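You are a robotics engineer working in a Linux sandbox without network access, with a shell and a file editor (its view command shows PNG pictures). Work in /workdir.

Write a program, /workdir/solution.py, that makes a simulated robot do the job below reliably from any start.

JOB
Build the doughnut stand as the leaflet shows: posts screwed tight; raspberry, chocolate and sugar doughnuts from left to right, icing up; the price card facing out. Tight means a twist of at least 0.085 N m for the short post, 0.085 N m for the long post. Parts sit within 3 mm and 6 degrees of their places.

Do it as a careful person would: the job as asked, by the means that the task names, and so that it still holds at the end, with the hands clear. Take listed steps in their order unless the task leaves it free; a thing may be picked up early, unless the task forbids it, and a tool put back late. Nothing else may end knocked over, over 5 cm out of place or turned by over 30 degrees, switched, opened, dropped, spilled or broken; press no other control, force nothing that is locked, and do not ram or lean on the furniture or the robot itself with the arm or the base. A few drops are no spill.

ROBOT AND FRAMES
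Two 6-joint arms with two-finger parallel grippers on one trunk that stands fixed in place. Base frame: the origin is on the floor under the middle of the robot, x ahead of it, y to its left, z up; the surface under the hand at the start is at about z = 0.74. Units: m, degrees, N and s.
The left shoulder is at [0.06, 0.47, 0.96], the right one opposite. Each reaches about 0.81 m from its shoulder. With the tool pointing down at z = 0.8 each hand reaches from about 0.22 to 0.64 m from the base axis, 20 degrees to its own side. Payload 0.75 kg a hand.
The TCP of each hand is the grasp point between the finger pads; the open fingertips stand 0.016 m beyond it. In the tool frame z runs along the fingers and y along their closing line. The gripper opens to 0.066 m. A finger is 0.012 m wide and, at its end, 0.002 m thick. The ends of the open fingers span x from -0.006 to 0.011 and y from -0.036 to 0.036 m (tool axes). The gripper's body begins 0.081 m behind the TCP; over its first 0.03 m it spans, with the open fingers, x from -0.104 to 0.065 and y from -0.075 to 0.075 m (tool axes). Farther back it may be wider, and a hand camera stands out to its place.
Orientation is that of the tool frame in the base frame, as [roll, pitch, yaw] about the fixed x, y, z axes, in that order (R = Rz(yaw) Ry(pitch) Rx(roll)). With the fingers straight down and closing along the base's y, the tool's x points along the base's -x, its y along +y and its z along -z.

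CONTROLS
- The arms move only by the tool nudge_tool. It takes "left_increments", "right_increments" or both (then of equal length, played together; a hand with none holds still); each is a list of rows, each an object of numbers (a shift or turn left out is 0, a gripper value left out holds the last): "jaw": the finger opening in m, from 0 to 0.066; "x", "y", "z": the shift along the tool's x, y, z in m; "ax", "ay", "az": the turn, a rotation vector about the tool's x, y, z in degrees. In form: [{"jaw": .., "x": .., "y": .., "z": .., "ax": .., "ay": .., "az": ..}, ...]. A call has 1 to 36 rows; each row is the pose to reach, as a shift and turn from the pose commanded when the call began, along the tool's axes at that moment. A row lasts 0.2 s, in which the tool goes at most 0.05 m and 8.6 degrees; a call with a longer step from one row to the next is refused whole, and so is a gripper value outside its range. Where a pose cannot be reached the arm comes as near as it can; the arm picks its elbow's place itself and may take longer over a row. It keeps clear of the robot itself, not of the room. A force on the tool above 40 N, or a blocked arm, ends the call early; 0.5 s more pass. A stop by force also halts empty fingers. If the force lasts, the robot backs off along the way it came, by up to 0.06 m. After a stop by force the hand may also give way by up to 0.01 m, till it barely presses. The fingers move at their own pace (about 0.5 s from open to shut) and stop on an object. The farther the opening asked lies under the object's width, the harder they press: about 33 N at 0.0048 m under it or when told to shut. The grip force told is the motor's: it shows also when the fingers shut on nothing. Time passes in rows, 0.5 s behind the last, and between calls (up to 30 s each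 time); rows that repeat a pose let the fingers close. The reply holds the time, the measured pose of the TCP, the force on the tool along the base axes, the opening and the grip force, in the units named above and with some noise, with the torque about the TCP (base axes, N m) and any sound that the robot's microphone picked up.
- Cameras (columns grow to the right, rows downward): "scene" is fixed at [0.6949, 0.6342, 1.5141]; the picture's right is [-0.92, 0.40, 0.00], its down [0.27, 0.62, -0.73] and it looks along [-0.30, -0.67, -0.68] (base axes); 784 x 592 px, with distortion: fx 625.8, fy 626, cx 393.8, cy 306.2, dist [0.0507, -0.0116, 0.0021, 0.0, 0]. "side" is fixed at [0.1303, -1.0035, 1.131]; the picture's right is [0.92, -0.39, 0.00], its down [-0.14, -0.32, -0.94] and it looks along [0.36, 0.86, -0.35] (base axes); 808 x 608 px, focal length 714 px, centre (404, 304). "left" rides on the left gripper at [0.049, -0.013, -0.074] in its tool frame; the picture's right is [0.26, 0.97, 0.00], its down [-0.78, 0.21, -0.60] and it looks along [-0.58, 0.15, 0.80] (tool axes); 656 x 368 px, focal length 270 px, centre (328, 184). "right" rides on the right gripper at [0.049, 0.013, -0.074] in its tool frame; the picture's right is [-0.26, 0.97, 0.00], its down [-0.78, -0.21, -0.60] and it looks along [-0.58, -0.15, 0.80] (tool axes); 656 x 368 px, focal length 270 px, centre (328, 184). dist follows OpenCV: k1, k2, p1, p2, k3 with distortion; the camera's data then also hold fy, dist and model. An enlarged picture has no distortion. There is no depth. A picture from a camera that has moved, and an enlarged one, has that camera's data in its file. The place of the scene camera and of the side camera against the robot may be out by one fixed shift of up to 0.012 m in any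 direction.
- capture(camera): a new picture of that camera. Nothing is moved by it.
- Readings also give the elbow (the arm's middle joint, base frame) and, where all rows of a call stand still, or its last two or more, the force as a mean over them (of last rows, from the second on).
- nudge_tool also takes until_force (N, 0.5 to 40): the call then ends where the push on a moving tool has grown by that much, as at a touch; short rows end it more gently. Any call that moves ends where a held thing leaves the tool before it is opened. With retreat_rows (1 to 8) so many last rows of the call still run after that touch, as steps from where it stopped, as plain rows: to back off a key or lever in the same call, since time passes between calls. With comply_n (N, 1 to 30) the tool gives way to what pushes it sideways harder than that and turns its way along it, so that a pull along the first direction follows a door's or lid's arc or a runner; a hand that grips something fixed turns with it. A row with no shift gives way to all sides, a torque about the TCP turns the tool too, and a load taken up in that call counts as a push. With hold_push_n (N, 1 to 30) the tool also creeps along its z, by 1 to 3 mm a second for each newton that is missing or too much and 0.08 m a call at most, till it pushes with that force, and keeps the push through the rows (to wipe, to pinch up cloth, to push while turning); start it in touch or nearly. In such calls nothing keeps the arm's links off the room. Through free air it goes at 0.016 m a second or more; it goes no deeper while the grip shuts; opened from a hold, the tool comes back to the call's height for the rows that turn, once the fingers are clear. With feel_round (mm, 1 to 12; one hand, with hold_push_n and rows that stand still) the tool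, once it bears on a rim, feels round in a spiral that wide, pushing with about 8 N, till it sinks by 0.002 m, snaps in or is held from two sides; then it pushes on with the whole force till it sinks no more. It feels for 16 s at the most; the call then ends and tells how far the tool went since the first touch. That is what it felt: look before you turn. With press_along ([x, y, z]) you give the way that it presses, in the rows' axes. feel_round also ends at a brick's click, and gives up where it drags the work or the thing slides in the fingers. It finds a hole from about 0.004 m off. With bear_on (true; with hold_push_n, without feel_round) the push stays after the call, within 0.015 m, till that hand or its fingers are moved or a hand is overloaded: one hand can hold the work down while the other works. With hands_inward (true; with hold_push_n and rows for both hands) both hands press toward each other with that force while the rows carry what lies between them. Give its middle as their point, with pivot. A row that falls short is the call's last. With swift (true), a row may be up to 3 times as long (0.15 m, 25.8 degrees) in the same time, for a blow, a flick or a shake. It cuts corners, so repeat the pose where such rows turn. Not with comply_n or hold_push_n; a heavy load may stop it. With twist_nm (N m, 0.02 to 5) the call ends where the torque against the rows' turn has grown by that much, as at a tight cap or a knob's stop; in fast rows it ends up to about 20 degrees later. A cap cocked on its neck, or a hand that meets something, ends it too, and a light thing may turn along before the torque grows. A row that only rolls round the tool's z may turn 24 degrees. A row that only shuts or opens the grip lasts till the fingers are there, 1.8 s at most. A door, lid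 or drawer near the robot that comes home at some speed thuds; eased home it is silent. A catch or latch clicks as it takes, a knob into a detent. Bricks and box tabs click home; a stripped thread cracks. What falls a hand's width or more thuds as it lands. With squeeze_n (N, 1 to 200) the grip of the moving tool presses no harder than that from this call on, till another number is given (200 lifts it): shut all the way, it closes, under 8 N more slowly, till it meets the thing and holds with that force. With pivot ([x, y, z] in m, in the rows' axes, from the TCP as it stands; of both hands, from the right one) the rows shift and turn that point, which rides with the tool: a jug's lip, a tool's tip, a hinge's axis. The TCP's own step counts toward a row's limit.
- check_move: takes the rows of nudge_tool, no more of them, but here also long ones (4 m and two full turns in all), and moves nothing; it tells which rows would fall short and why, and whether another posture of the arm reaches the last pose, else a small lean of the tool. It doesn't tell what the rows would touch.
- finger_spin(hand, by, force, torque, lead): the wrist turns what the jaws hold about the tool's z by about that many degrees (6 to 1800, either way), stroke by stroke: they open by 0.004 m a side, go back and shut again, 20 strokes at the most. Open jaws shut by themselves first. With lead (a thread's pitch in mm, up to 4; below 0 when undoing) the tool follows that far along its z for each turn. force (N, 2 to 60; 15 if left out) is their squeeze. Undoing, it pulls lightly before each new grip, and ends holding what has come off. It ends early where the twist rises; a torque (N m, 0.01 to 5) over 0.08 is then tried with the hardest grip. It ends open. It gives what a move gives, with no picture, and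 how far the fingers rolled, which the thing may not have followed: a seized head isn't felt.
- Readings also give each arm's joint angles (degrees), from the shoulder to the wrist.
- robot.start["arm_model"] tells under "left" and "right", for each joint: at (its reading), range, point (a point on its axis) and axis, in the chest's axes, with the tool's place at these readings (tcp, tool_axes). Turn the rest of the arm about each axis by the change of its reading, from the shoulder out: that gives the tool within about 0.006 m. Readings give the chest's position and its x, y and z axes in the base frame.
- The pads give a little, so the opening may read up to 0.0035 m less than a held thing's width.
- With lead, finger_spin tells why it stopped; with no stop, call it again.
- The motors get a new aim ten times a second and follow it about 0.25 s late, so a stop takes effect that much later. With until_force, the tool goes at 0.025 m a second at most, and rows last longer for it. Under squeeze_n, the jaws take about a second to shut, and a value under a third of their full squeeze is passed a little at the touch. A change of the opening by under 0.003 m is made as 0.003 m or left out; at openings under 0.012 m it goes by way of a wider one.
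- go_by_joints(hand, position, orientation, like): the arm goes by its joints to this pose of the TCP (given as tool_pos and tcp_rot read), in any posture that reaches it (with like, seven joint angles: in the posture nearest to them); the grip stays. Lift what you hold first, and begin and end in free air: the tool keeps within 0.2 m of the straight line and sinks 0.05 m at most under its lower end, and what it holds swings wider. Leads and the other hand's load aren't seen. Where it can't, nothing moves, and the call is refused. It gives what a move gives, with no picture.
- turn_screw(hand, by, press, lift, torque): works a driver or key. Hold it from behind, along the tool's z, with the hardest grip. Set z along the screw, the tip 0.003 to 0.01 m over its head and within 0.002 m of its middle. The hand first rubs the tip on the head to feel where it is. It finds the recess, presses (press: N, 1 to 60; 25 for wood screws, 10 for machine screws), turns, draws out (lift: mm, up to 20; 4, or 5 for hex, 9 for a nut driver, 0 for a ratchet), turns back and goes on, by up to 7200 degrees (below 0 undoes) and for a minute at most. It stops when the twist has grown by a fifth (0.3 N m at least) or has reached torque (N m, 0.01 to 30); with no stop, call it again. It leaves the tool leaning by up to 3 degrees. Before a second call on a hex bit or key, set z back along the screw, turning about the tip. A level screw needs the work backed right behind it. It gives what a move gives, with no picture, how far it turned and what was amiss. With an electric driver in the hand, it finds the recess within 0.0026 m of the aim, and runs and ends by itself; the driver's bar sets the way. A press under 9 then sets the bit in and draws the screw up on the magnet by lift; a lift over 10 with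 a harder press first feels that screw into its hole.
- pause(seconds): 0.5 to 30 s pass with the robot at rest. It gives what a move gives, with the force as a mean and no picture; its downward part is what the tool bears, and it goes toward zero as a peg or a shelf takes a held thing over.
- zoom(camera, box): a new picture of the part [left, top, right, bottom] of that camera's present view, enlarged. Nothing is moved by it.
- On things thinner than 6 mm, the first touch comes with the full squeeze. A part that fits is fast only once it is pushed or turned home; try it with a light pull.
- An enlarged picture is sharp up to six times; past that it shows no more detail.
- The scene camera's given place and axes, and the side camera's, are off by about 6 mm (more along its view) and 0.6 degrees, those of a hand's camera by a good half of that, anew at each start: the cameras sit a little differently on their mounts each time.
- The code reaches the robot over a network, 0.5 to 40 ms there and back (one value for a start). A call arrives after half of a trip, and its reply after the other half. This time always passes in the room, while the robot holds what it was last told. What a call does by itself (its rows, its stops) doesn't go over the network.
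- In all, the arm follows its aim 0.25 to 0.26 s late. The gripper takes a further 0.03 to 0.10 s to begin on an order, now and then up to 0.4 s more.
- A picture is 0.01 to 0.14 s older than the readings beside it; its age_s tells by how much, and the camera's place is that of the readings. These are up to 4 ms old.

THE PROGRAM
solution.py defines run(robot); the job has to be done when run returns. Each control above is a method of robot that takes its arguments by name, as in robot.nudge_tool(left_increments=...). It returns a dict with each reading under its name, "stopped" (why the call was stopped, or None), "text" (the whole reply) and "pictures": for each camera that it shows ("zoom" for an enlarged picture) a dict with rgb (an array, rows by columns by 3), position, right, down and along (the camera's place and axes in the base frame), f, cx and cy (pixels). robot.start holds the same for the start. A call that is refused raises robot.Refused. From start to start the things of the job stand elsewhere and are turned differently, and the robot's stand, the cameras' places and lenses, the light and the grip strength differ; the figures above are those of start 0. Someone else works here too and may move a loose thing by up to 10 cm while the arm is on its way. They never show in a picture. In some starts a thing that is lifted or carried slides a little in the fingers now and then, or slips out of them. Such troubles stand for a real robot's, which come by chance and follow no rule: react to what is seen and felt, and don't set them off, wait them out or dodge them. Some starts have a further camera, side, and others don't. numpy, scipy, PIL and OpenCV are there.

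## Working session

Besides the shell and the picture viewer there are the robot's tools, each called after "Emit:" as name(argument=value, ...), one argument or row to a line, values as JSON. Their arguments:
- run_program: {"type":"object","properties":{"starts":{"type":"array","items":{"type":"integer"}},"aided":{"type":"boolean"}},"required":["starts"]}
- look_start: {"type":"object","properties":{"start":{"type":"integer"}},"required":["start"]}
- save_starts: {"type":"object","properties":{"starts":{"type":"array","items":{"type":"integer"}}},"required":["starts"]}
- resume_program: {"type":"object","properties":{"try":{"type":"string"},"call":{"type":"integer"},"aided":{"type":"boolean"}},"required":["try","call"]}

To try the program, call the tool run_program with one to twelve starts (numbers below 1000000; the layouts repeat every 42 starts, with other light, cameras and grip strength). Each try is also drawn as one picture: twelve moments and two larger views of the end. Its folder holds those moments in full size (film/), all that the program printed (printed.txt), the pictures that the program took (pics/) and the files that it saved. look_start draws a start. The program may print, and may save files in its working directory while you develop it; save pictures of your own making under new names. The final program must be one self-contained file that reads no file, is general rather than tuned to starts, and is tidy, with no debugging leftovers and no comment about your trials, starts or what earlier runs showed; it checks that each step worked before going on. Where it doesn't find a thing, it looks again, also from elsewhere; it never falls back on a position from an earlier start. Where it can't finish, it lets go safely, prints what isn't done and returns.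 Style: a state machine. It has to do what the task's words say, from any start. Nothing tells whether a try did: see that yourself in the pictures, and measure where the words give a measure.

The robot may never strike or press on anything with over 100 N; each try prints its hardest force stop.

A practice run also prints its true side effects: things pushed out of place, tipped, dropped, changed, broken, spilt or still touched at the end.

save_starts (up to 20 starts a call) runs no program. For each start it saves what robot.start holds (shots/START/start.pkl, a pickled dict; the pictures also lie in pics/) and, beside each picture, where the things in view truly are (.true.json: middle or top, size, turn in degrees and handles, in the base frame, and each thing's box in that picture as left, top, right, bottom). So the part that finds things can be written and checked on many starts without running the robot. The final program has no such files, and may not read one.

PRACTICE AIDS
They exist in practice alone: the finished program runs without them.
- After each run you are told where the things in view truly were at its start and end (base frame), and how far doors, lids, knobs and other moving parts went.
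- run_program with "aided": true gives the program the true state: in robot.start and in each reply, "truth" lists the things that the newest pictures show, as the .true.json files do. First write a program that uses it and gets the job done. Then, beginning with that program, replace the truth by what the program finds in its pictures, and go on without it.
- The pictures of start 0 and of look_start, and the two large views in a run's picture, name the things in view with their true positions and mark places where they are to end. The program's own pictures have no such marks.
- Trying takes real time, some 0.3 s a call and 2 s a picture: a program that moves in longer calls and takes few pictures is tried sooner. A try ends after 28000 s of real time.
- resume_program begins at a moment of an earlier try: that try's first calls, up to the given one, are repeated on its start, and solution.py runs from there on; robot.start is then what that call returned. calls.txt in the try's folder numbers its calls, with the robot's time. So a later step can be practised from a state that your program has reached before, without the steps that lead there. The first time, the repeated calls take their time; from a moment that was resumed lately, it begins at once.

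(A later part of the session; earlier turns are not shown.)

Emit:
run_program(
  starts=[28,30,31,14,13,27,5,20],
  aided=true,
)

```text
start 28: the program ran to its end; ended at 2240 s after 1366 calls; force stops 0; side effects: none; picture: runs/038_start28/film.png
truly, at the start (base frame, m): marble stand base middle [0.56, 0.061, 0.762], turned -7.0 degrees; price card middle [0.48, 0.293, 0.775], turned -75.0 degrees; slate disc middle [0.595, 0.517, 0.744], turned -58.0 degrees; mini raspberry doughnut middle [0.446, -0.263, 0.756], turned 96.0 degrees; mini raspberry doughnut middle [0.63, -0.219, 0.756], turned 134.0 degrees; mini raspberry doughnut middle [0.354, -0.397, 0.756], turned -121.0 degrees; slate disc middle [0.48, 0.473, 0.744], turned -96.0 degrees; mini chocolate doughnut middle [0.343, -0.277, 0.756], turned 14.0 degrees; mini chocolate doughnut middle [0.522, -0.17, 0.756], turned 4.0 degrees; mini chocolate doughnut middle [0.539, -0.34, 0.756], turned 71.0 degrees; mini chocolate doughnut middle [0.437, -0.179, 0.756], turned 138.0 degrees; slate disc middle [0.39, 0.203, 0.744], turned 8.0 degrees; mini sugar doughnut middle [0.461, -0.397, 0.755], turned 89.0 degrees; mini sugar doughnut middle [0.716, -0.379, 0.75], turned -144.0 degrees; mini sugar doughnut middle [0.53, -0.255, 0.756], turned -21.0 degrees; short post middle [0.591, 0.309, 0.79], turned -88.0 degrees
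truly, at the end (base frame, m): marble stand base middle [0.44, 0.115, 0.762], turned 10.0 degrees; price card middle [0.48, 0.293, 0.775], turned -75.0 degrees; slate disc middle [0.495, 0.209, 0.76], turned -135.0 degrees; mini raspberry doughnut middle [0.446, -0.263, 0.756], turned 96.0 degrees; mini raspberry doughnut middle [0.63, -0.219, 0.756], turned 134.0 degrees; mini raspberry doughnut middle [0.354, -0.397, 0.756], turned -121.0 degrees; slate disc middle [0.352, 0.122, 0.772], turned -147.0 degrees; mini chocolate doughnut middle [0.343, -0.277, 0.756], turned 14.0 degrees; mini chocolate doughnut middle [0.522, -0.17, 0.756], turned 4.0 degrees; mini chocolate doughnut middle [0.539, -0.34, 0.756], turned 71.0 degrees; mini chocolate doughnut middle [0.437, -0.179, 0.756], turned 138.0 degrees; slate disc middle [0.436, 0.137, 0.772], turned -43.0 degrees; mini sugar doughnut middle [0.461, -0.397, 0.755], turned 89.0 degrees; mini sugar doughnut middle [0.716, -0.379, 0.75], turned -144.0 degrees; mini sugar doughnut middle [0.53, -0.255, 0.756], turned -21.0 degrees; short post middle [0.591, 0.309, 0.79], turned -88.0 degrees
290s Setback in DISCS: dropped on purpose
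388s Setback in DISCS: dropped on purpose
503s Setback in DISCS: a disc is not where it was
589s Setback in DISCS: a disc is not where it was
673s Setback in DISCS: a disc is not where it was
759s Setback in DISCS: a disc is not where it was
844s Setback in DISCS: a disc is not where it was
929s Setback in DISCS: a disc is not where it was
1015s Setback in DISCS: a disc is not where it was
1100s Setback in DISCS: a disc is not where it was
1185s Setback in DISCS: a disc is not where it was
1270s Setback in DISCS: a disc is not where it was
1355s Setback in DISCS: a disc is not where it was
1442s Setback in DISCS: a disc is not where it was
1526s Setback in DISCS: a disc is not where it was
1612s Setback in DISCS: a disc is not where it was
1697s Setback in DISCS: a disc is not where it was
1812s Setback in DISCS: a disc is not where it was
1898s Setback in DISCS: a disc is not where it was
1982s Setback in DISCS: a disc is not where it was
2066s Setback in DISCS: a disc is not where it was
2150s Setback in DISCS: a disc is not where it was
2235s Setback in DISCS: a disc is not where it was
2240s Not done: the raspberry place has no tight post.
Not done: 3 raspberry doughnuts are not on their post.
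Not done: the chocolate place has no tight post.
Not done: 4 chocolate doughnuts are not on their post.
Not done: the sugar place has no disc.
Not done: the sugar place has no tight post.
Not done: 3 sugar doughnuts are not on their post.
Not done: the price card is not in its slot.
Not done: the last inspection.
calls 1366 t 2239.9 views 564 cpu 248 MB 591

start 30: the program ran to its end; ended at 3548 s after 2110 calls; force stops 0; side effects: none; picture: runs/038_start30/film.png
truly, at the start (base frame, m): marble stand base middle [0.496, -0.066, 0.762], turned -175.0 degrees; price card middle [0.318, 0.318, 0.775], turned -55.0 degrees; slate disc middle [0.41, 0.478, 0.744], turned 62.0 degrees; mini raspberry doughnut middle [0.428, -0.298, 0.756], turned 86.0 degrees; mini raspberry doughnut middle [0.631, -0.321, 0.756], turned 159.0 degrees; mini raspberry doughnut middle [0.342, -0.525, 0.75], turned 87.0 degrees; slate disc middle [0.417, 0.168, 0.744], turned -166.0 degrees; mini chocolate doughnut middle [0.343, -0.291, 0.756], turned -73.0 degrees; mini chocolate doughnut middle [0.527, -0.205, 0.756], turned 120.0 degrees; mini chocolate doughnut middle [0.506, -0.389, 0.756], turned 61.0 degrees; mini chocolate doughnut middle [0.434, -0.213, 0.756], turned 128.0 degrees; slate disc middle [0.324, 0.09, 0.744], turned 67.0 degrees; mini sugar doughnut middle [0.422, -0.382, 0.756], turned -165.0 degrees; mini sugar doughnut middle [0.653, -0.501, 0.75], turned -158.0 degrees; mini sugar doughnut middle [0.513, -0.304, 0.756], turned -31.0 degrees; short post middle [0.556, 0.218, 0.79], turned -110.0 degrees
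truly, at the end (base frame, m): marble stand base middle [0.384, 0.025, 0.762], turned 135.0 degrees; price card middle [0.318, 0.318, 0.775], turned -55.0 degrees; slate disc middle [0.309, 0.068, 0.772], turned -3.0 degrees; mini raspberry doughnut middle [0.428, -0.298, 0.756], turned 86.0 degrees; mini raspberry doughnut middle [0.631, -0.321, 0.756], turned 159.0 degrees; mini raspberry doughnut middle [0.342, -0.525, 0.75], turned 87.0 degrees; slate disc middle [0.428, -0.051, 0.772], turned -139.0 degrees; mini chocolate doughnut middle [0.343, -0.291, 0.756], turned -73.0 degrees; mini chocolate doughnut middle [0.527, -0.205, 0.756], turned 120.0 degrees; mini chocolate doughnut middle [0.506, -0.389, 0.756], turned 61.0 degrees; mini chocolate doughnut middle [0.434, -0.213, 0.756], turned 128.0 degrees; slate disc middle [0.369, 0.009, 0.772], turned 152.0 degrees; mini sugar doughnut middle [0.422, -0.382, 0.756], turned -165.0 degrees; mini sugar doughnut middle [0.653, -0.501, 0.75], turned -158.0 degrees; mini sugar doughnut middle [0.513, -0.304, 0.756], turned -31.0 degrees; short post middle [0.486, 0.083, 0.747], turned -45.0 degrees
364s Setback in DISCS: dropped on purpose
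776s Setback in POSTS: dropped on purpose
974s Setback in POSTS: dropped on purpose
1269s Setback in POSTS: no short post is in sight
1405s Setback in POSTS: no short post is in sight
1557s Setback in POSTS: no short post is in sight
1680s Setback in POSTS: no short post is in sight
1796s Setback in POSTS: no short post is in sight
1902s Setback in POSTS: no short post is in sight
2020s Setback in POSTS: no short post is in sight
2137s Setback in POSTS: no short post is in sight
2255s Setback in POSTS: no short post is in sight
2374s Setback in POSTS: no short post is in sight
2491s Setback in POSTS: no short post is in sight
2603s Setback in POSTS: no short post is in sight
2722s Setback in POSTS: no short post is in sight
2840s Setback in POSTS: no short post is in sight
2959s Setback in POSTS: no short post is in sight
3077s Setback in POSTS: no short post is in sight
3191s Setback in POSTS: no short post is in sight
3310s Setback in POSTS: no short post is in sight
3436s Setback in POSTS: no short post is in sight
3543s Setback in POSTS: no short post is in sight
3548s Not done: 3 raspberry doughnuts are not on their post.
Not done: 4 chocolate doughnuts are not on their post.
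Not done: the sugar place has no tight post.
Not done: 3 sugar doughnuts are not on their post.
Not done: the price card is not in its slot.
Not done: the last inspection.
calls 2110 t 3548.4 views 762 cpu 274 MB 783

start 31: the program ran to its end; ended at 3298 s after 2047 calls; force stops 0; side effects: none; picture: runs/038_start31/film.png
truly, at the start (base frame, m): marble stand base middle [0.521, -0.025, 0.762], turned -55.0 degrees; price card middle [0.313, 0.256, 0.775], turned -85.0 degrees; slate disc middle [0.397, 0.254, 0.744], turned -161.0 degrees; mini raspberry doughnut middle [0.392, -0.361, 0.756], turned 90.0 degrees; mini raspberry doughnut middle [0.562, -0.36, 0.756], turned 157.0 degrees; mini raspberry doughnut middle [0.335, -0.577, 0.75], turned -160.0 degrees; slate disc middle [0.328, 0.133, 0.744], turned 13.0 degrees; mini chocolate doughnut middle [0.298, -0.356, 0.756], turned -29.0 degrees; mini chocolate doughnut middle [0.477, -0.276, 0.756], turned -2.0 degrees; mini chocolate doughnut middle [0.477, -0.446, 0.756], turned 65.0 degrees; mini chocolate doughnut middle [0.392, -0.276, 0.756], turned 132.0 degrees; slate disc middle [0.3, 0.362, 0.744], turned -25.0 degrees; mini sugar doughnut middle [0.392, -0.446, 0.756], turned -161.0 degrees; mini sugar doughnut middle [0.722, -0.459, 0.75], turned -31.0 degrees; mini sugar doughnut middle [0.477, -0.361, 0.756], turned -27.0 degrees; short post middle [0.538, 0.273, 0.79], turned -91.0 degrees
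truly, at the end (base frame, m): marble stand base middle [0.368, 0.013, 0.762], turned -66.0 degrees; price card middle [0.313, 0.256, 0.775], turned -85.0 degrees; slate disc middle [0.388, 0.023, 0.772], turned 62.0 degrees; mini raspberry doughnut middle [0.392, -0.361, 0.756], turned 90.0 degrees; mini raspberry doughnut middle [0.562, -0.36, 0.756], turned 157.0 degrees; mini raspberry doughnut middle [0.335, -0.577, 0.75], turned -160.0 degrees; slate disc middle [0.423, -0.056, 0.772], turned 37.0 degrees; mini chocolate doughnut middle [0.298, -0.356, 0.756], turned -29.0 degrees; mini chocolate doughnut middle [0.477, -0.276, 0.756], turned -2.0 degrees; mini chocolate doughnut middle [0.477, -0.446, 0.756], turned 65.0 degrees; mini chocolate doughnut middle [0.392, -0.276, 0.756], turned 132.0 degrees; slate disc middle [0.353, 0.099, 0.772], turned -50.0 degrees; mini sugar doughnut middle [0.392, -0.446, 0.756], turned -161.0 degrees; mini sugar doughnut middle [0.722, -0.459, 0.75], turned -31.0 degrees; mini sugar doughnut middle [0.477, -0.361, 0.756], turned -27.0 degrees; short post middle [0.453, 0.17, 0.782], turned -104.0 degrees
661s Setback in POSTS: dropped on purpose
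810s Setback in POSTS: dropped on purpose
1051s Setback in POSTS: no short post is in sight
1164s Setback in POSTS: no short post is in sight
1274s Setback in POSTS: no short post is in sight
1384s Setback in POSTS: no short post is in sight
1502s Setback in POSTS: no short post is in sight
1649s Setback in POSTS: no short post is in sight
1762s Setback in POSTS: no short post is in sight
1871s Setback in POSTS: no short post is in sight
1967s Setback in POSTS: no short post is in sight
2084s Setback in POSTS: no short post is in sight
2199s Setback in POSTS: no short post is in sight
2311s Setback in POSTS: no short post is in sight
2420s Setback in POSTS: no short post is in sight
2516s Setback in POSTS: no short post is in sight
2634s Setback in POSTS: no short post is in sight
2748s Setback in POSTS: no short post is in sight
2861s Setback in POSTS: no short post is in sight
2970s Setback in POSTS: no short post is in sight
3066s Setback in POSTS: no short post is in sight
3183s Setback in POSTS: no short post is in sight
3298s Setback in POSTS: no short post is in sight
3298s Not done: 3 raspberry doughnuts are not on their post.
Not done: 4 chocolate doughnuts are not on their post.
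Not done: the sugar place has no tight post.
Not done: 3 sugar doughnuts are not on their post.
Not done: the price card is not in its slot.
Not done: the last inspection.
calls 2047 t 3298.4 views 754 cpu 258 MB 789

start 14: the program ran to its end; ended at 2210 s after 1362 calls; force stops 0; side effects: none; picture: runs/038_start14/film.png
truly, at the start (base frame, m): marble stand base middle [0.51, 0.04, 0.762], turned -80.0 degrees; price card middle [0.332, 0.248, 0.775], turned -79.0 degrees; slate disc middle [0.692, 0.286, 0.744], turned 6.0 degrees; mini raspberry doughnut middle [0.485, -0.258, 0.756], turned 86.0 degrees; mini raspberry doughnut middle [0.672, -0.258, 0.756], turned 92.0 degrees; mini raspberry doughnut middle [0.446, -0.504, 0.75], turned 103.0 degrees; slate disc middle [0.456, 0.349, 0.744], turned -122.0 degrees; mini chocolate doughnut middle [0.4, -0.252, 0.756], turned -73.0 degrees; mini chocolate doughnut middle [0.576, -0.179, 0.756], turned -6.0 degrees; mini chocolate doughnut middle [0.563, -0.349, 0.756], turned 61.0 degrees; mini chocolate doughnut middle [0.491, -0.173, 0.756], turned 128.0 degrees; slate disc middle [0.646, 0.132, 0.744], turned -99.0 degrees; mini sugar doughnut middle [0.479, -0.343, 0.756], turned -165.0 degrees; mini sugar doughnut middle [0.667, -0.405, 0.755], turned 96.0 degrees; mini sugar doughnut middle [0.57, -0.264, 0.756], turned -31.0 degrees; short post middle [0.598, 0.325, 0.79], turned -93.0 degrees
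truly, at the end (base frame, m): marble stand base middle [0.441, 0.155, 0.762], turned -106.0 degrees; price card middle [0.332, 0.248, 0.775], turned -79.0 degrees; slate disc middle [0.692, 0.286, 0.744], turned 6.0 degrees; mini raspberry doughnut middle [0.485, -0.258, 0.756], turned 86.0 degrees; mini raspberry doughnut middle [0.672, -0.258, 0.756], turned 92.0 degrees; mini raspberry doughnut middle [0.446, -0.504, 0.75], turned 103.0 degrees; slate disc middle [0.504, 0.295, 0.76], turned 174.0 degrees; mini chocolate doughnut middle [0.4, -0.252, 0.756], turned -73.0 degrees; mini chocolate doughnut middle [0.576, -0.179, 0.756], turned -6.0 degrees; mini chocolate doughnut middle [0.563, -0.349, 0.756], turned 61.0 degrees; mini chocolate doughnut middle [0.491, -0.173, 0.756], turned 128.0 degrees; slate disc middle [0.646, 0.132, 0.744], turned -99.0 degrees; mini sugar doughnut middle [0.479, -0.343, 0.756], turned -165.0 degrees; mini sugar doughnut middle [0.667, -0.405, 0.755], turned 96.0 degrees; mini sugar doughnut middle [0.57, -0.264, 0.756], turned -31.0 degrees; short post middle [0.598, 0.325, 0.79], turned -93.0 degrees
303s Setback in DISCS: a disc is not where it was
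396s Setback in DISCS: the left arm was stopped: stopped in row 6 (left hand): the held thing left the tool; the commanded pose is now the measured one
491s Setback in DISCS: the left arm was stopped: stopped in row 5 (left hand): the held thing left the tool; the commanded pose is now the measured one
592s Setback in DISCS: dropped on purpose
676s Setback in DISCS: a disc is not where it was
759s Setback in DISCS: a disc is not where it was
843s Setback in DISCS: a disc is not where it was
925s Setback in DISCS: a disc is not where it was
1010s Setback in DISCS: a disc is not where it was
1093s Setback in DISCS: a disc is not where it was
1177s Setback in DISCS: a disc is not where it was
1260s Setback in DISCS: a disc is not where it was
1343s Setback in DISCS: a disc is not where it was
1427s Setback in DISCS: a disc is not where it was
1510s Setback in DISCS: a disc is not where it was
1594s Setback in DISCS: a disc is not where it was
1677s Setback in DISCS: a disc is not where it was
1760s Setback in DISCS: a disc is not where it was
1876s Setback in DISCS: a disc is not where it was
1958s Setback in DISCS: a disc is not where it was
2041s Setback in DISCS: a disc is not where it was
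2123s Setback in DISCS: a disc is not where it was
2206s Setback in DISCS: a disc is not where it was
2210s Not done: the raspberry place has no disc.
Not done: the raspberry place has no tight post.
Not done: 3 raspberry doughnuts are not on their post.
Not done: the chocolate place has no disc.
Not done: the chocolate place has no tight post.
Not done: 4 chocolate doughnuts are not on their post.
Not done: the sugar place has no disc.
Not done: the sugar place has no tight post.
Not done: 3 sugar doughnuts are not on their post.
Not done: the price card is not in its slot.
Not done: the last inspection.
calls 1362 t 2210.1 views 558 cpu 234 MB 593

start 13: the program ran to its end; ended at 2158 s after 1296 calls; force stops 0; side effects: none; picture: runs/038_start13/film.png
truly, at the start (base frame, m): marble stand base middle [0.356, 0.068, 0.762], turned -75.0 degrees; price card middle [0.297, 0.378, 0.775], turned -70.0 degrees; slate disc middle [0.42, 0.302, 0.744], turned 117.0 degrees; mini raspberry doughnut middle [0.433, -0.242, 0.756], turned 91.0 degrees; mini raspberry doughnut middle [0.657, -0.228, 0.754], turned 167.0 degrees; mini raspberry doughnut middle [0.338, -0.367, 0.756], turned 134.0 degrees; slate disc middle [0.408, 0.42, 0.744], turned -113.0 degrees; mini chocolate doughnut middle [0.348, -0.243, 0.756], turned -68.0 degrees; mini chocolate doughnut middle [0.516, -0.156, 0.756], turned -1.0 degrees; mini chocolate doughnut middle [0.519, -0.326, 0.756], turned 66.0 degrees; mini chocolate doughnut middle [0.431, -0.157, 0.756], turned 133.0 degrees; slate disc middle [0.623, 0.057, 0.744], turned -148.0 degrees; mini sugar doughnut middle [0.434, -0.327, 0.756], turned -160.0 degrees; mini sugar doughnut middle [0.735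, -0.211, 0.75], turned -92.0 degrees; mini sugar doughnut middle [0.518, -0.241, 0.756], turned -26.0 degrees; short post middle [0.603, 0.253, 0.79], turned -127.0 degrees
truly, at the end (base frame, m): marble stand base middle [0.365, 0.056, 0.762], turned -79.0 degrees; price card middle [0.297, 0.378, 0.775], turned -70.0 degrees; slate disc middle [0.423, 0.211, 0.759], turned 45.0 degrees; mini raspberry doughnut middle [0.433, -0.242, 0.756], turned 91.0 degrees; mini raspberry doughnut middle [0.657, -0.228, 0.754], turned 167.0 degrees; mini raspberry doughnut middle [0.338, -0.367, 0.756], turned 134.0 degrees; slate disc middle [0.37, 0.144, 0.772], turned -162.0 degrees; mini chocolate doughnut middle [0.348, -0.243, 0.756], turned -68.0 degrees; mini chocolate doughnut middle [0.516, -0.156, 0.756], turned -1.0 degrees; mini chocolate doughnut middle [0.519, -0.326, 0.756], turned 66.0 degrees; mini chocolate doughnut middle [0.431, -0.157, 0.756], turned 133.0 degrees; slate disc middle [0.623, 0.057, 0.744], turned -148.0 degrees; mini sugar doughnut middle [0.434, -0.327, 0.756], turned -160.0 degrees; mini sugar doughnut middle [0.735, -0.211, 0.75], turned -92.0 degrees; mini sugar doughnut middle [0.518, -0.241, 0.756], turned -26.0 degrees; short post middle [0.603, 0.253, 0.79], turned -127.0 degrees
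231s Setback in DISCS: dropped on purpose
332s Setback in DISCS: dropped on purpose
417s Setback in DISCS: a disc is not where it was
504s Setback in DISCS: a disc is not where it was
588s Setback in DISCS: a disc is not where it was
673s Setback in DISCS: a disc is not where it was
759s Setback in DISCS: a disc is not where it was
844s Setback in DISCS: a disc is not where it was
930s Setback in DISCS: a disc is not where it was
1015s Setback in DISCS: a disc is not where it was
1100s Setback in DISCS: a disc is not where it was
1186s Setback in DISCS: a disc is not where it was
1272s Setback in DISCS: a disc is not where it was
1358s Setback in DISCS: a disc is not where it was
1442s Setback in DISCS: a disc is not where it was
1527s Setback in DISCS: a disc is not where it was
1613s Setback in DISCS: a disc is not where it was
1698s Setback in DISCS: a disc is not where it was
1784s Setback in DISCS: a disc is not where it was
1899s Setback in DISCS: a disc is not where it was
1984s Setback in DISCS: a disc is not where it was
2069s Setback in DISCS: a disc is not where it was
2153s Setback in DISCS: a disc is not where it was
2158s Not done: the raspberry place has no tight post.
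Not done: 3 raspberry doughnuts are not on their post.
Not done: the chocolate place has no disc.
Not done: the chocolate place has no tight post.
Not done: 4 chocolate doughnuts are not on their post.
Not done: the sugar place has no disc.
Not done: the sugar place has no tight post.
Not done: 3 sugar doughnuts are not on their post.
Not done: the price card is not in its slot.
Not done: the last inspection.
calls 1296 t 2157.6 views 554 cpu 235 MB 582

start 27: the simulator could not run this start; take another

start 5: the program ran to its end; ended at 2172 s after 1311 calls; force stops 0; side effects: none; picture: runs/038_start5/film.png
truly, at the start (base frame, m): marble stand base middle [0.427, 0.074, 0.762], turned -59.0 degrees; price card middle [0.357, 0.316, 0.775], turned -105.0 degrees; slate disc middle [0.513, 0.502, 0.744], turned 26.0 degrees; mini raspberry doughnut middle [0.472, -0.222, 0.756], turned 90.0 degrees; mini raspberry doughnut middle [0.706, -0.252, 0.752], turned -166.0 degrees; mini raspberry doughnut middle [0.399, -0.4, 0.75], turned -65.0 degrees; slate disc middle [0.411, 0.495, 0.744], turned -145.0 degrees; mini chocolate doughnut middle [0.387, -0.223, 0.756], turned -69.0 degrees; mini chocolate doughnut middle [0.557, -0.137, 0.756], turned -2.0 degrees; mini chocolate doughnut middle [0.557, -0.307, 0.756], turned 65.0 degrees; mini chocolate doughnut middle [0.472, -0.137, 0.756], turned 132.0 degrees; slate disc middle [0.615, 0.152, 0.744], turned 87.0 degrees; mini sugar doughnut middle [0.472, -0.307, 0.756], turned -161.0 degrees; mini sugar doughnut middle [0.688, -0.355, 0.754], turned -101.0 degrees; mini sugar doughnut middle [0.557, -0.222, 0.756], turned -27.0 degrees; short post middle [0.606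, 0.375, 0.79], turned -91.0 degrees
truly, at the end (base frame, m): marble stand base middle [0.357, 0.062, 0.762], turned -88.0 degrees; price card middle [0.357, 0.316, 0.775], turned -105.0 degrees; slate disc middle [0.376, 0.148, 0.772], turned -32.0 degrees; mini raspberry doughnut middle [0.472, -0.222, 0.756], turned 90.0 degrees; mini raspberry doughnut middle [0.706, -0.252, 0.752], turned -166.0 degrees; mini raspberry doughnut middle [0.399, -0.4, 0.75], turned -65.0 degrees; slate disc middle [0.44, 0.133, 0.76], turned -152.0 degrees; mini chocolate doughnut middle [0.387, -0.223, 0.756], turned -69.0 degrees; mini chocolate doughnut middle [0.557, -0.137, 0.756], turned -2.0 degrees; mini chocolate doughnut middle [0.557, -0.307, 0.756], turned 65.0 degrees; mini chocolate doughnut middle [0.472, -0.137, 0.756], turned 132.0 degrees; slate disc middle [0.615, 0.152, 0.744], turned 87.0 degrees; mini sugar doughnut middle [0.472, -0.307, 0.756], turned -161.0 degrees; mini sugar doughnut middle [0.688, -0.355, 0.754], turned -101.0 degrees; mini sugar doughnut middle [0.557, -0.222, 0.756], turned -27.0 degrees; short post middle [0.606, 0.375, 0.79], turned -91.0 degrees
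287s Setback in DISCS: dropped on purpose
374s Setback in DISCS: a disc is not where it was
457s Setback in DISCS: a disc is not where it was
541s Setback in DISCS: a disc is not where it was
626s Setback in DISCS: a disc is not where it was
710s Setback in DISCS: a disc is not where it was
795s Setback in DISCS: a disc is not where it was
878s Setback in DISCS: a disc is not where it was
962s Setback in DISCS: a disc is not where it was
1048s Setback in DISCS: a disc is not where it was
1131s Setback in DISCS: a disc is not where it was
1216s Setback in DISCS: a disc is not where it was
1299s Setback in DISCS: a disc is not where it was
1383s Setback in DISCS: a disc is not where it was
1468s Setback in DISCS: a disc is not where it was
1553s Setback in DISCS: a disc is not where it was
1637s Setback in DISCS: a disc is not where it was
1720s Setback in DISCS: a disc is not where it was
1833s Setback in DISCS: a disc is not where it was
1917s Setback in DISCS: a disc is not where it was
2001s Setback in DISCS: a disc is not where it was
2085s Setback in DISCS: a disc is not where it was
2167s Setback in DISCS: a disc is not where it was
2172s Not done: the raspberry place has no tight post.
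Not done: 3 raspberry doughnuts are not on their post.
Not done: the chocolate place has no disc.
Not done: the chocolate place has no tight post.
Not done: 4 chocolate doughnuts are not on their post.
Not done: the sugar place has no disc.
Not done: the sugar place has no tight post.
Not done: 3 sugar doughnuts are not on their post.
Not done: the price card is not in its slot.
Not done: the last inspection.
calls 1311 t 2172.1 views 554 cpu 278 MB 551

start 20: the program ran to its end; ended at 2732 s after 1837 calls; force stops 0; side effects: none; picture: runs/038_start20/film.png
truly, at the start (base frame, m): marble stand base middle [0.5, 0.03, 0.762], turned -90.0 degrees; price card middle [0.484, 0.25, 0.775], turned -79.0 degrees; slate disc middle [0.52, 0.35, 0.744], turned -122.0 degrees; mini raspberry doughnut middle [0.433, -0.267, 0.756], turned 88.0 degrees; mini raspberry doughnut middle [0.603, -0.273, 0.756], turned 155.0 degrees; mini raspberry doughnut middle [0.351, -0.491, 0.75], turned -157.0 degrees; slate disc middle [0.359, -0.016, 0.744], turned -162.0 degrees; mini chocolate doughnut middle [0.348, -0.264, 0.756], turned -71.0 degrees; mini chocolate doughnut middle [0.521, -0.185, 0.756], turned -4.0 degrees; mini chocolate doughnut middle [0.515, -0.355, 0.756], turned 63.0 degrees; mini chocolate doughnut middle [0.436, -0.182, 0.756], turned 130.0 degrees; slate disc middle [0.62, -0.033, 0.744], turned -16.0 degrees; mini sugar doughnut middle [0.43, -0.352, 0.756], turned -163.0 degrees; mini sugar doughnut middle [0.713, -0.351, 0.75], turned -2.0 degrees; mini sugar doughnut middle [0.518, -0.27, 0.756], turned -29.0 degrees; short post middle [0.645, 0.325, 0.79], turned -86.0 degrees
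truly, at the end (base frame, m): marble stand base middle [0.374, 0.042, 0.762], turned -86.0 degrees; price card middle [0.484, 0.25, 0.775], turned -79.0 degrees; slate disc middle [0.389, 0.129, 0.772], turned -158.0 degrees; mini raspberry doughnut middle [0.433, -0.267, 0.756], turned 88.0 degrees; mini raspberry doughnut middle [0.603, -0.273, 0.756], turned 155.0 degrees; mini raspberry doughnut middle [0.351, -0.491, 0.75], turned -157.0 degrees; slate disc middle [0.431, 0.042, 0.772], turned -137.0 degrees; mini chocolate doughnut middle [0.348, -0.264, 0.756], turned -71.0 degrees; mini chocolate doughnut middle [0.521, -0.185, 0.756], turned -4.0 degrees; mini chocolate doughnut middle [0.515, -0.355, 0.756], turned 63.0 degrees; mini chocolate doughnut middle [0.436, -0.182, 0.756], turned 130.0 degrees; slate disc middle [0.39, 0.044, 0.787], turned -15.0 degrees; mini sugar doughnut middle [0.43, -0.352, 0.756], turned -163.0 degrees; mini sugar doughnut middle [0.713, -0.351, 0.75], turned -2.0 degrees; mini sugar doughnut middle [0.518, -0.27, 0.756], turned -29.0 degrees; short post middle [0.645, 0.325, 0.79], turned -86.0 degrees
184s Setback in PLACE_BASE: dropped on purpose
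287s Setback in PLACE_BASE: dropped on purpose
387s Setback in PLACE_BASE: dropped on purpose
483s Setback in PLACE_BASE: dropped on purpose
658s Setback in DISCS: dropped on purpose
784s Setback in DISCS: dropped on purpose
1101s Setback in DISCS: the disc does not go on to its stud
1272s Setback in DISCS: the disc does not go on to its stud
1308s Setback in DISCS: dropped on purpose
1405s Setback in DISCS: no disc is in sight
1507s Setback in DISCS: no disc is in sight
1633s Setback in DISCS: no disc is in sight
1734s Setback in DISCS: no disc is in sight
1836s Setback in DISCS: no disc is in sight
1935s Setback in DISCS: no disc is in sight
2036s Setback in DISCS: no disc is in sight
2136s Setback in DISCS: no disc is in sight
2237s Setback in DISCS: no disc is in sight
2339s Setback in DISCS: no disc is in sight
2438s Setback in DISCS: no disc is in sight
2540s Setback in DISCS: no disc is in sight
2636s Setback in DISCS: no disc is in sight
2723s Setback in DISCS: no disc is in sight
2732s Not done: the raspberry place has no tight post.
Not done: 3 raspberry doughnuts are not on their post.
Not done: the chocolate place has no disc.
Not done: the chocolate place has no tight post.
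Not done: 4 chocolate doughnuts are not on their post.
Not done: the sugar place has no disc.
Not done: the sugar place has no tight post.
Not done: 3 sugar doughnuts are not on their post.
Not done: the price card is not in its slot.
Not done: the last inspection.
calls 1837 t 2731.6 views 630 cpu 338 MB 676
```

```bash
cd /workdir; for s in 28 14 13 5; do echo "== $s"; grep -v "veins\|   fit\|held \|== call\|press\|picked\|find_base\|roll\| at \|survey" runs/038_start$s/trace.txt | cut -c1-210 | awk '/DROP|left the tool/{f=1} f&&n++<13'; done
```

```text
== 28
286s c177 v51 DROP disc [598.1 514.9 894.4]
290s c180 v51 PRINT Setback in DISCS: dropped on purpose
346s c223 v70 bench {'disc': 2, 'card': 1, 'raspberry': 3, 'chocolate': 4, 'sugar': 3, 'short post': 0, 'long post': 0} base [440.2 114.6] 10
363s c230 v73 posts ['long post', 'short post', 'short post'] [['disc'], [], []]
368s c231 v73 study False sugar [ 464. -396.  754.] lean 0 to 0 {'name': 'mini sugar doughnut', 'centre': [0.461, -0.397, 0.755], 'size': [0.056, 0.053, 0.021], 'yaw': 89.0, 'tilt': 12, 'foot_top_z': [0.738, 0.
368s c231 v73 study False raspberry [ 356.  -396.   756.4] lean 0 to 0 {'name': 'mini raspberry doughnut', 'centre': [0.354, -0.397, 0.756], 'size': [0.056, 0.053, 0.021], 'yaw': -121.0, 'tilt': 0, 'foot_top_z'
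368s c231 v73 pick left disc [592. 512. 740.] tilt 0 az -0
381s c243 v76 fit_disc 1
385s c244 v76 DROP disc [498.2 201.8 901.5]
388s c247 v76 PRINT Setback in DISCS: dropped on purpose
446s c290 v95 bench {'disc': 2, 'card': 1, 'raspberry': 3, 'chocolate': 4, 'sugar': 3, 'short post': 0, 'long post': 0} base [440.7 114.5] 10
463s c297 v98 posts ['long post', 'short post', 'short post'] [['disc'], [], []]
468s c298 v98 study False sugar [ 464.  -396.   753.9] lean 0 to 0 {'name': 'mini sugar doughnut', 'centre': [0.461, -0.397, 0.755], 'size': [0.056, 0.053, 0.021], 'yaw': 89.0, 'tilt': 12, 'foot_top_z': [0.738,
== 14
588s c369 v120 DROP disc [507.9 286.9 858.9]
592s c372 v120 PRINT Setback in DISCS: dropped on purpose
649s c415 v139 bench {'disc': 3, 'card': 1, 'raspberry': 3, 'chocolate': 4, 'sugar': 3, 'short post': 0, 'long post': 0} base [445.  152.3] -107
667s c422 v142 posts ['long post', 'short post', 'short post'] [[], [], []]
671s c423 v142 study False sugar [ 668. -408.  755.] lean 0 to 0 {'name': 'mini sugar doughnut', 'centre': [0.667, -0.405, 0.755], 'size': [0.056, 0.053, 0.021], 'yaw': 96.0, 'tilt': 12, 'foot_top_z': [0.738, 0
671s c423 v142 study False disc [512.  296.  744.5] lean 0 to 0 {'name': 'slate disc', 'centre': [0.504, 0.295, 0.76], 'size': [0.058, 0.058, 0.009], 'yaw': 174.0, 'tilt': 36, 'foot_top_z': [0.736, 0.785]}
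671s c423 v142 pick left disc [512. 296. 740.] tilt 0 az 70
676s c425 v143 PRINT Setback in DISCS: a disc is not where it was
733s c467 v162 bench {'disc': 3, 'card': 1, 'raspberry': 3, 'chocolate': 4, 'sugar': 3, 'short post': 0, 'long post': 0} base [444.9 152.5] -107
750s c474 v165 posts ['long post', 'short post', 'short post'] [[], [], []]
755s c475 v165 study False sugar [ 668. -408.  755.] lean 0 to 0 {'name': 'mini sugar doughnut', 'centre': [0.667, -0.405, 0.755], 'size': [0.056, 0.053, 0.021], 'yaw': 96.0, 'tilt': 12, 'foot_top_z': [0.738, 0
755s c475 v165 study False disc [512.  296.  744.5] lean 0 to 0 {'name': 'slate disc', 'centre': [0.504, 0.295, 0.76], 'size': [0.058, 0.058, 0.009], 'yaw': 174.0, 'tilt': 36, 'foot_top_z': [0.736, 0.785]}
755s c475 v165 pick left disc [512. 296. 740.] tilt 0 az 70
== 13
227s c134 v45 DROP disc [429.4 229.2 861.8]
231s c137 v45 PRINT Setback in DISCS: dropped on purpose
291s c180 v64 bench {'disc': 2, 'card': 1, 'raspberry': 3, 'chocolate': 4, 'sugar': 3, 'short post': 0, 'long post': 0} base [365.2  53.9] -79
308s c187 v67 posts ['long post', 'short post', 'short post'] [['disc'], [], []]
313s c188 v67 study False raspberry [ 336.  -368.   756.1] lean 0 to 0 {'name': 'mini raspberry doughnut', 'centre': [0.338, -0.367, 0.756], 'size': [0.056, 0.053, 0.021], 'yaw': 134.0, 'tilt': 0, 'foot_top_z':
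313s c188 v67 study False raspberry [ 652.  -232.   753.5] lean 0 to 0 {'name': 'mini raspberry doughnut', 'centre': [0.657, -0.228, 0.754], 'size': [0.056, 0.053, 0.021], 'yaw': 167.0, 'tilt': 10, 'foot_top_z'
313s c188 v67 pick left disc [428. 232. 740.] tilt 0 az 10
326s c198 v70 fit_disc 1
328s c199 v70 DROP disc [429.2 207.1 860.1]
332s c202 v70 PRINT Setback in DISCS: dropped on purpose
390s c245 v89 bench {'disc': 2, 'card': 1, 'raspberry': 3, 'chocolate': 4, 'sugar': 3, 'short post': 0, 'long post': 0} base [365.2  53.9] -79
408s c252 v92 posts ['long post', 'short post', 'short post'] [['disc'], [], []]
413s c253 v92 study False raspberry [ 336.  -368.   756.1] lean 0 to 0 {'name': 'mini raspberry doughnut', 'centre': [0.338, -0.367, 0.756], 'size': [0.056, 0.053, 0.021], 'yaw': 134.0, 'tilt': 0, 'foot_top_z':
== 5
283s c161 v47 DROP disc [426.4 136.  861.8]
287s c164 v47 PRINT Setback in DISCS: dropped on purpose
347s c208 v66 bench {'disc': 2, 'card': 1, 'raspberry': 3, 'chocolate': 4, 'sugar': 3, 'short post': 0, 'long post': 0} base [357.   63.2] -88
364s c215 v69 posts ['long post', 'short post', 'short post'] [['disc'], [], []]
368s c216 v69 study False sugar [ 684.  -356.   754.3] lean 0 to 0 {'name': 'mini sugar doughnut', 'centre': [0.688, -0.355, 0.754], 'size': [0.056, 0.053, 0.021], 'yaw': -101.0, 'tilt': 10, 'foot_top_z': [0.73
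368s c216 v69 study False raspberry [ 704.  -256.   750.9] lean 0 to 0 {'name': 'mini raspberry doughnut', 'centre': [0.706, -0.252, 0.752], 'size': [0.056, 0.053, 0.021], 'yaw': -166.0, 'tilt': 5, 'foot_top_z'
368s c216 v69 pick left disc [444. 132. 740.] tilt 0 az -0
374s c218 v70 PRINT Setback in DISCS: a disc is not where it was
430s c260 v89 bench {'disc': 2, 'card': 1, 'raspberry': 3, 'chocolate': 4, 'sugar': 3, 'short post': 0, 'long post': 0} base [357.1  62.8] -88
447s c267 v92 posts ['long post', 'short post', 'short post'] [['disc'], [], []]
451s c268 v92 study False sugar [ 684.  -356.   754.4] lean 0 to 0 {'name': 'mini sugar doughnut', 'centre': [0.688, -0.355, 0.754], 'size': [0.056, 0.053, 0.021], 'yaw': -101.0, 'tilt': 10, 'foot_top_z': [0.73
451s c268 v92 study False raspberry [ 704.  -256.   751.8] lean 0 to 0 {'name': 'mini raspberry doughnut', 'centre': [0.706, -0.252, 0.752], 'size': [0.056, 0.053, 0.021], 'yaw': -166.0, 'tilt': 5, 'foot_top_z'
451s c268 v92 pick left disc [444. 136. 740.] tilt 0 az -0
```

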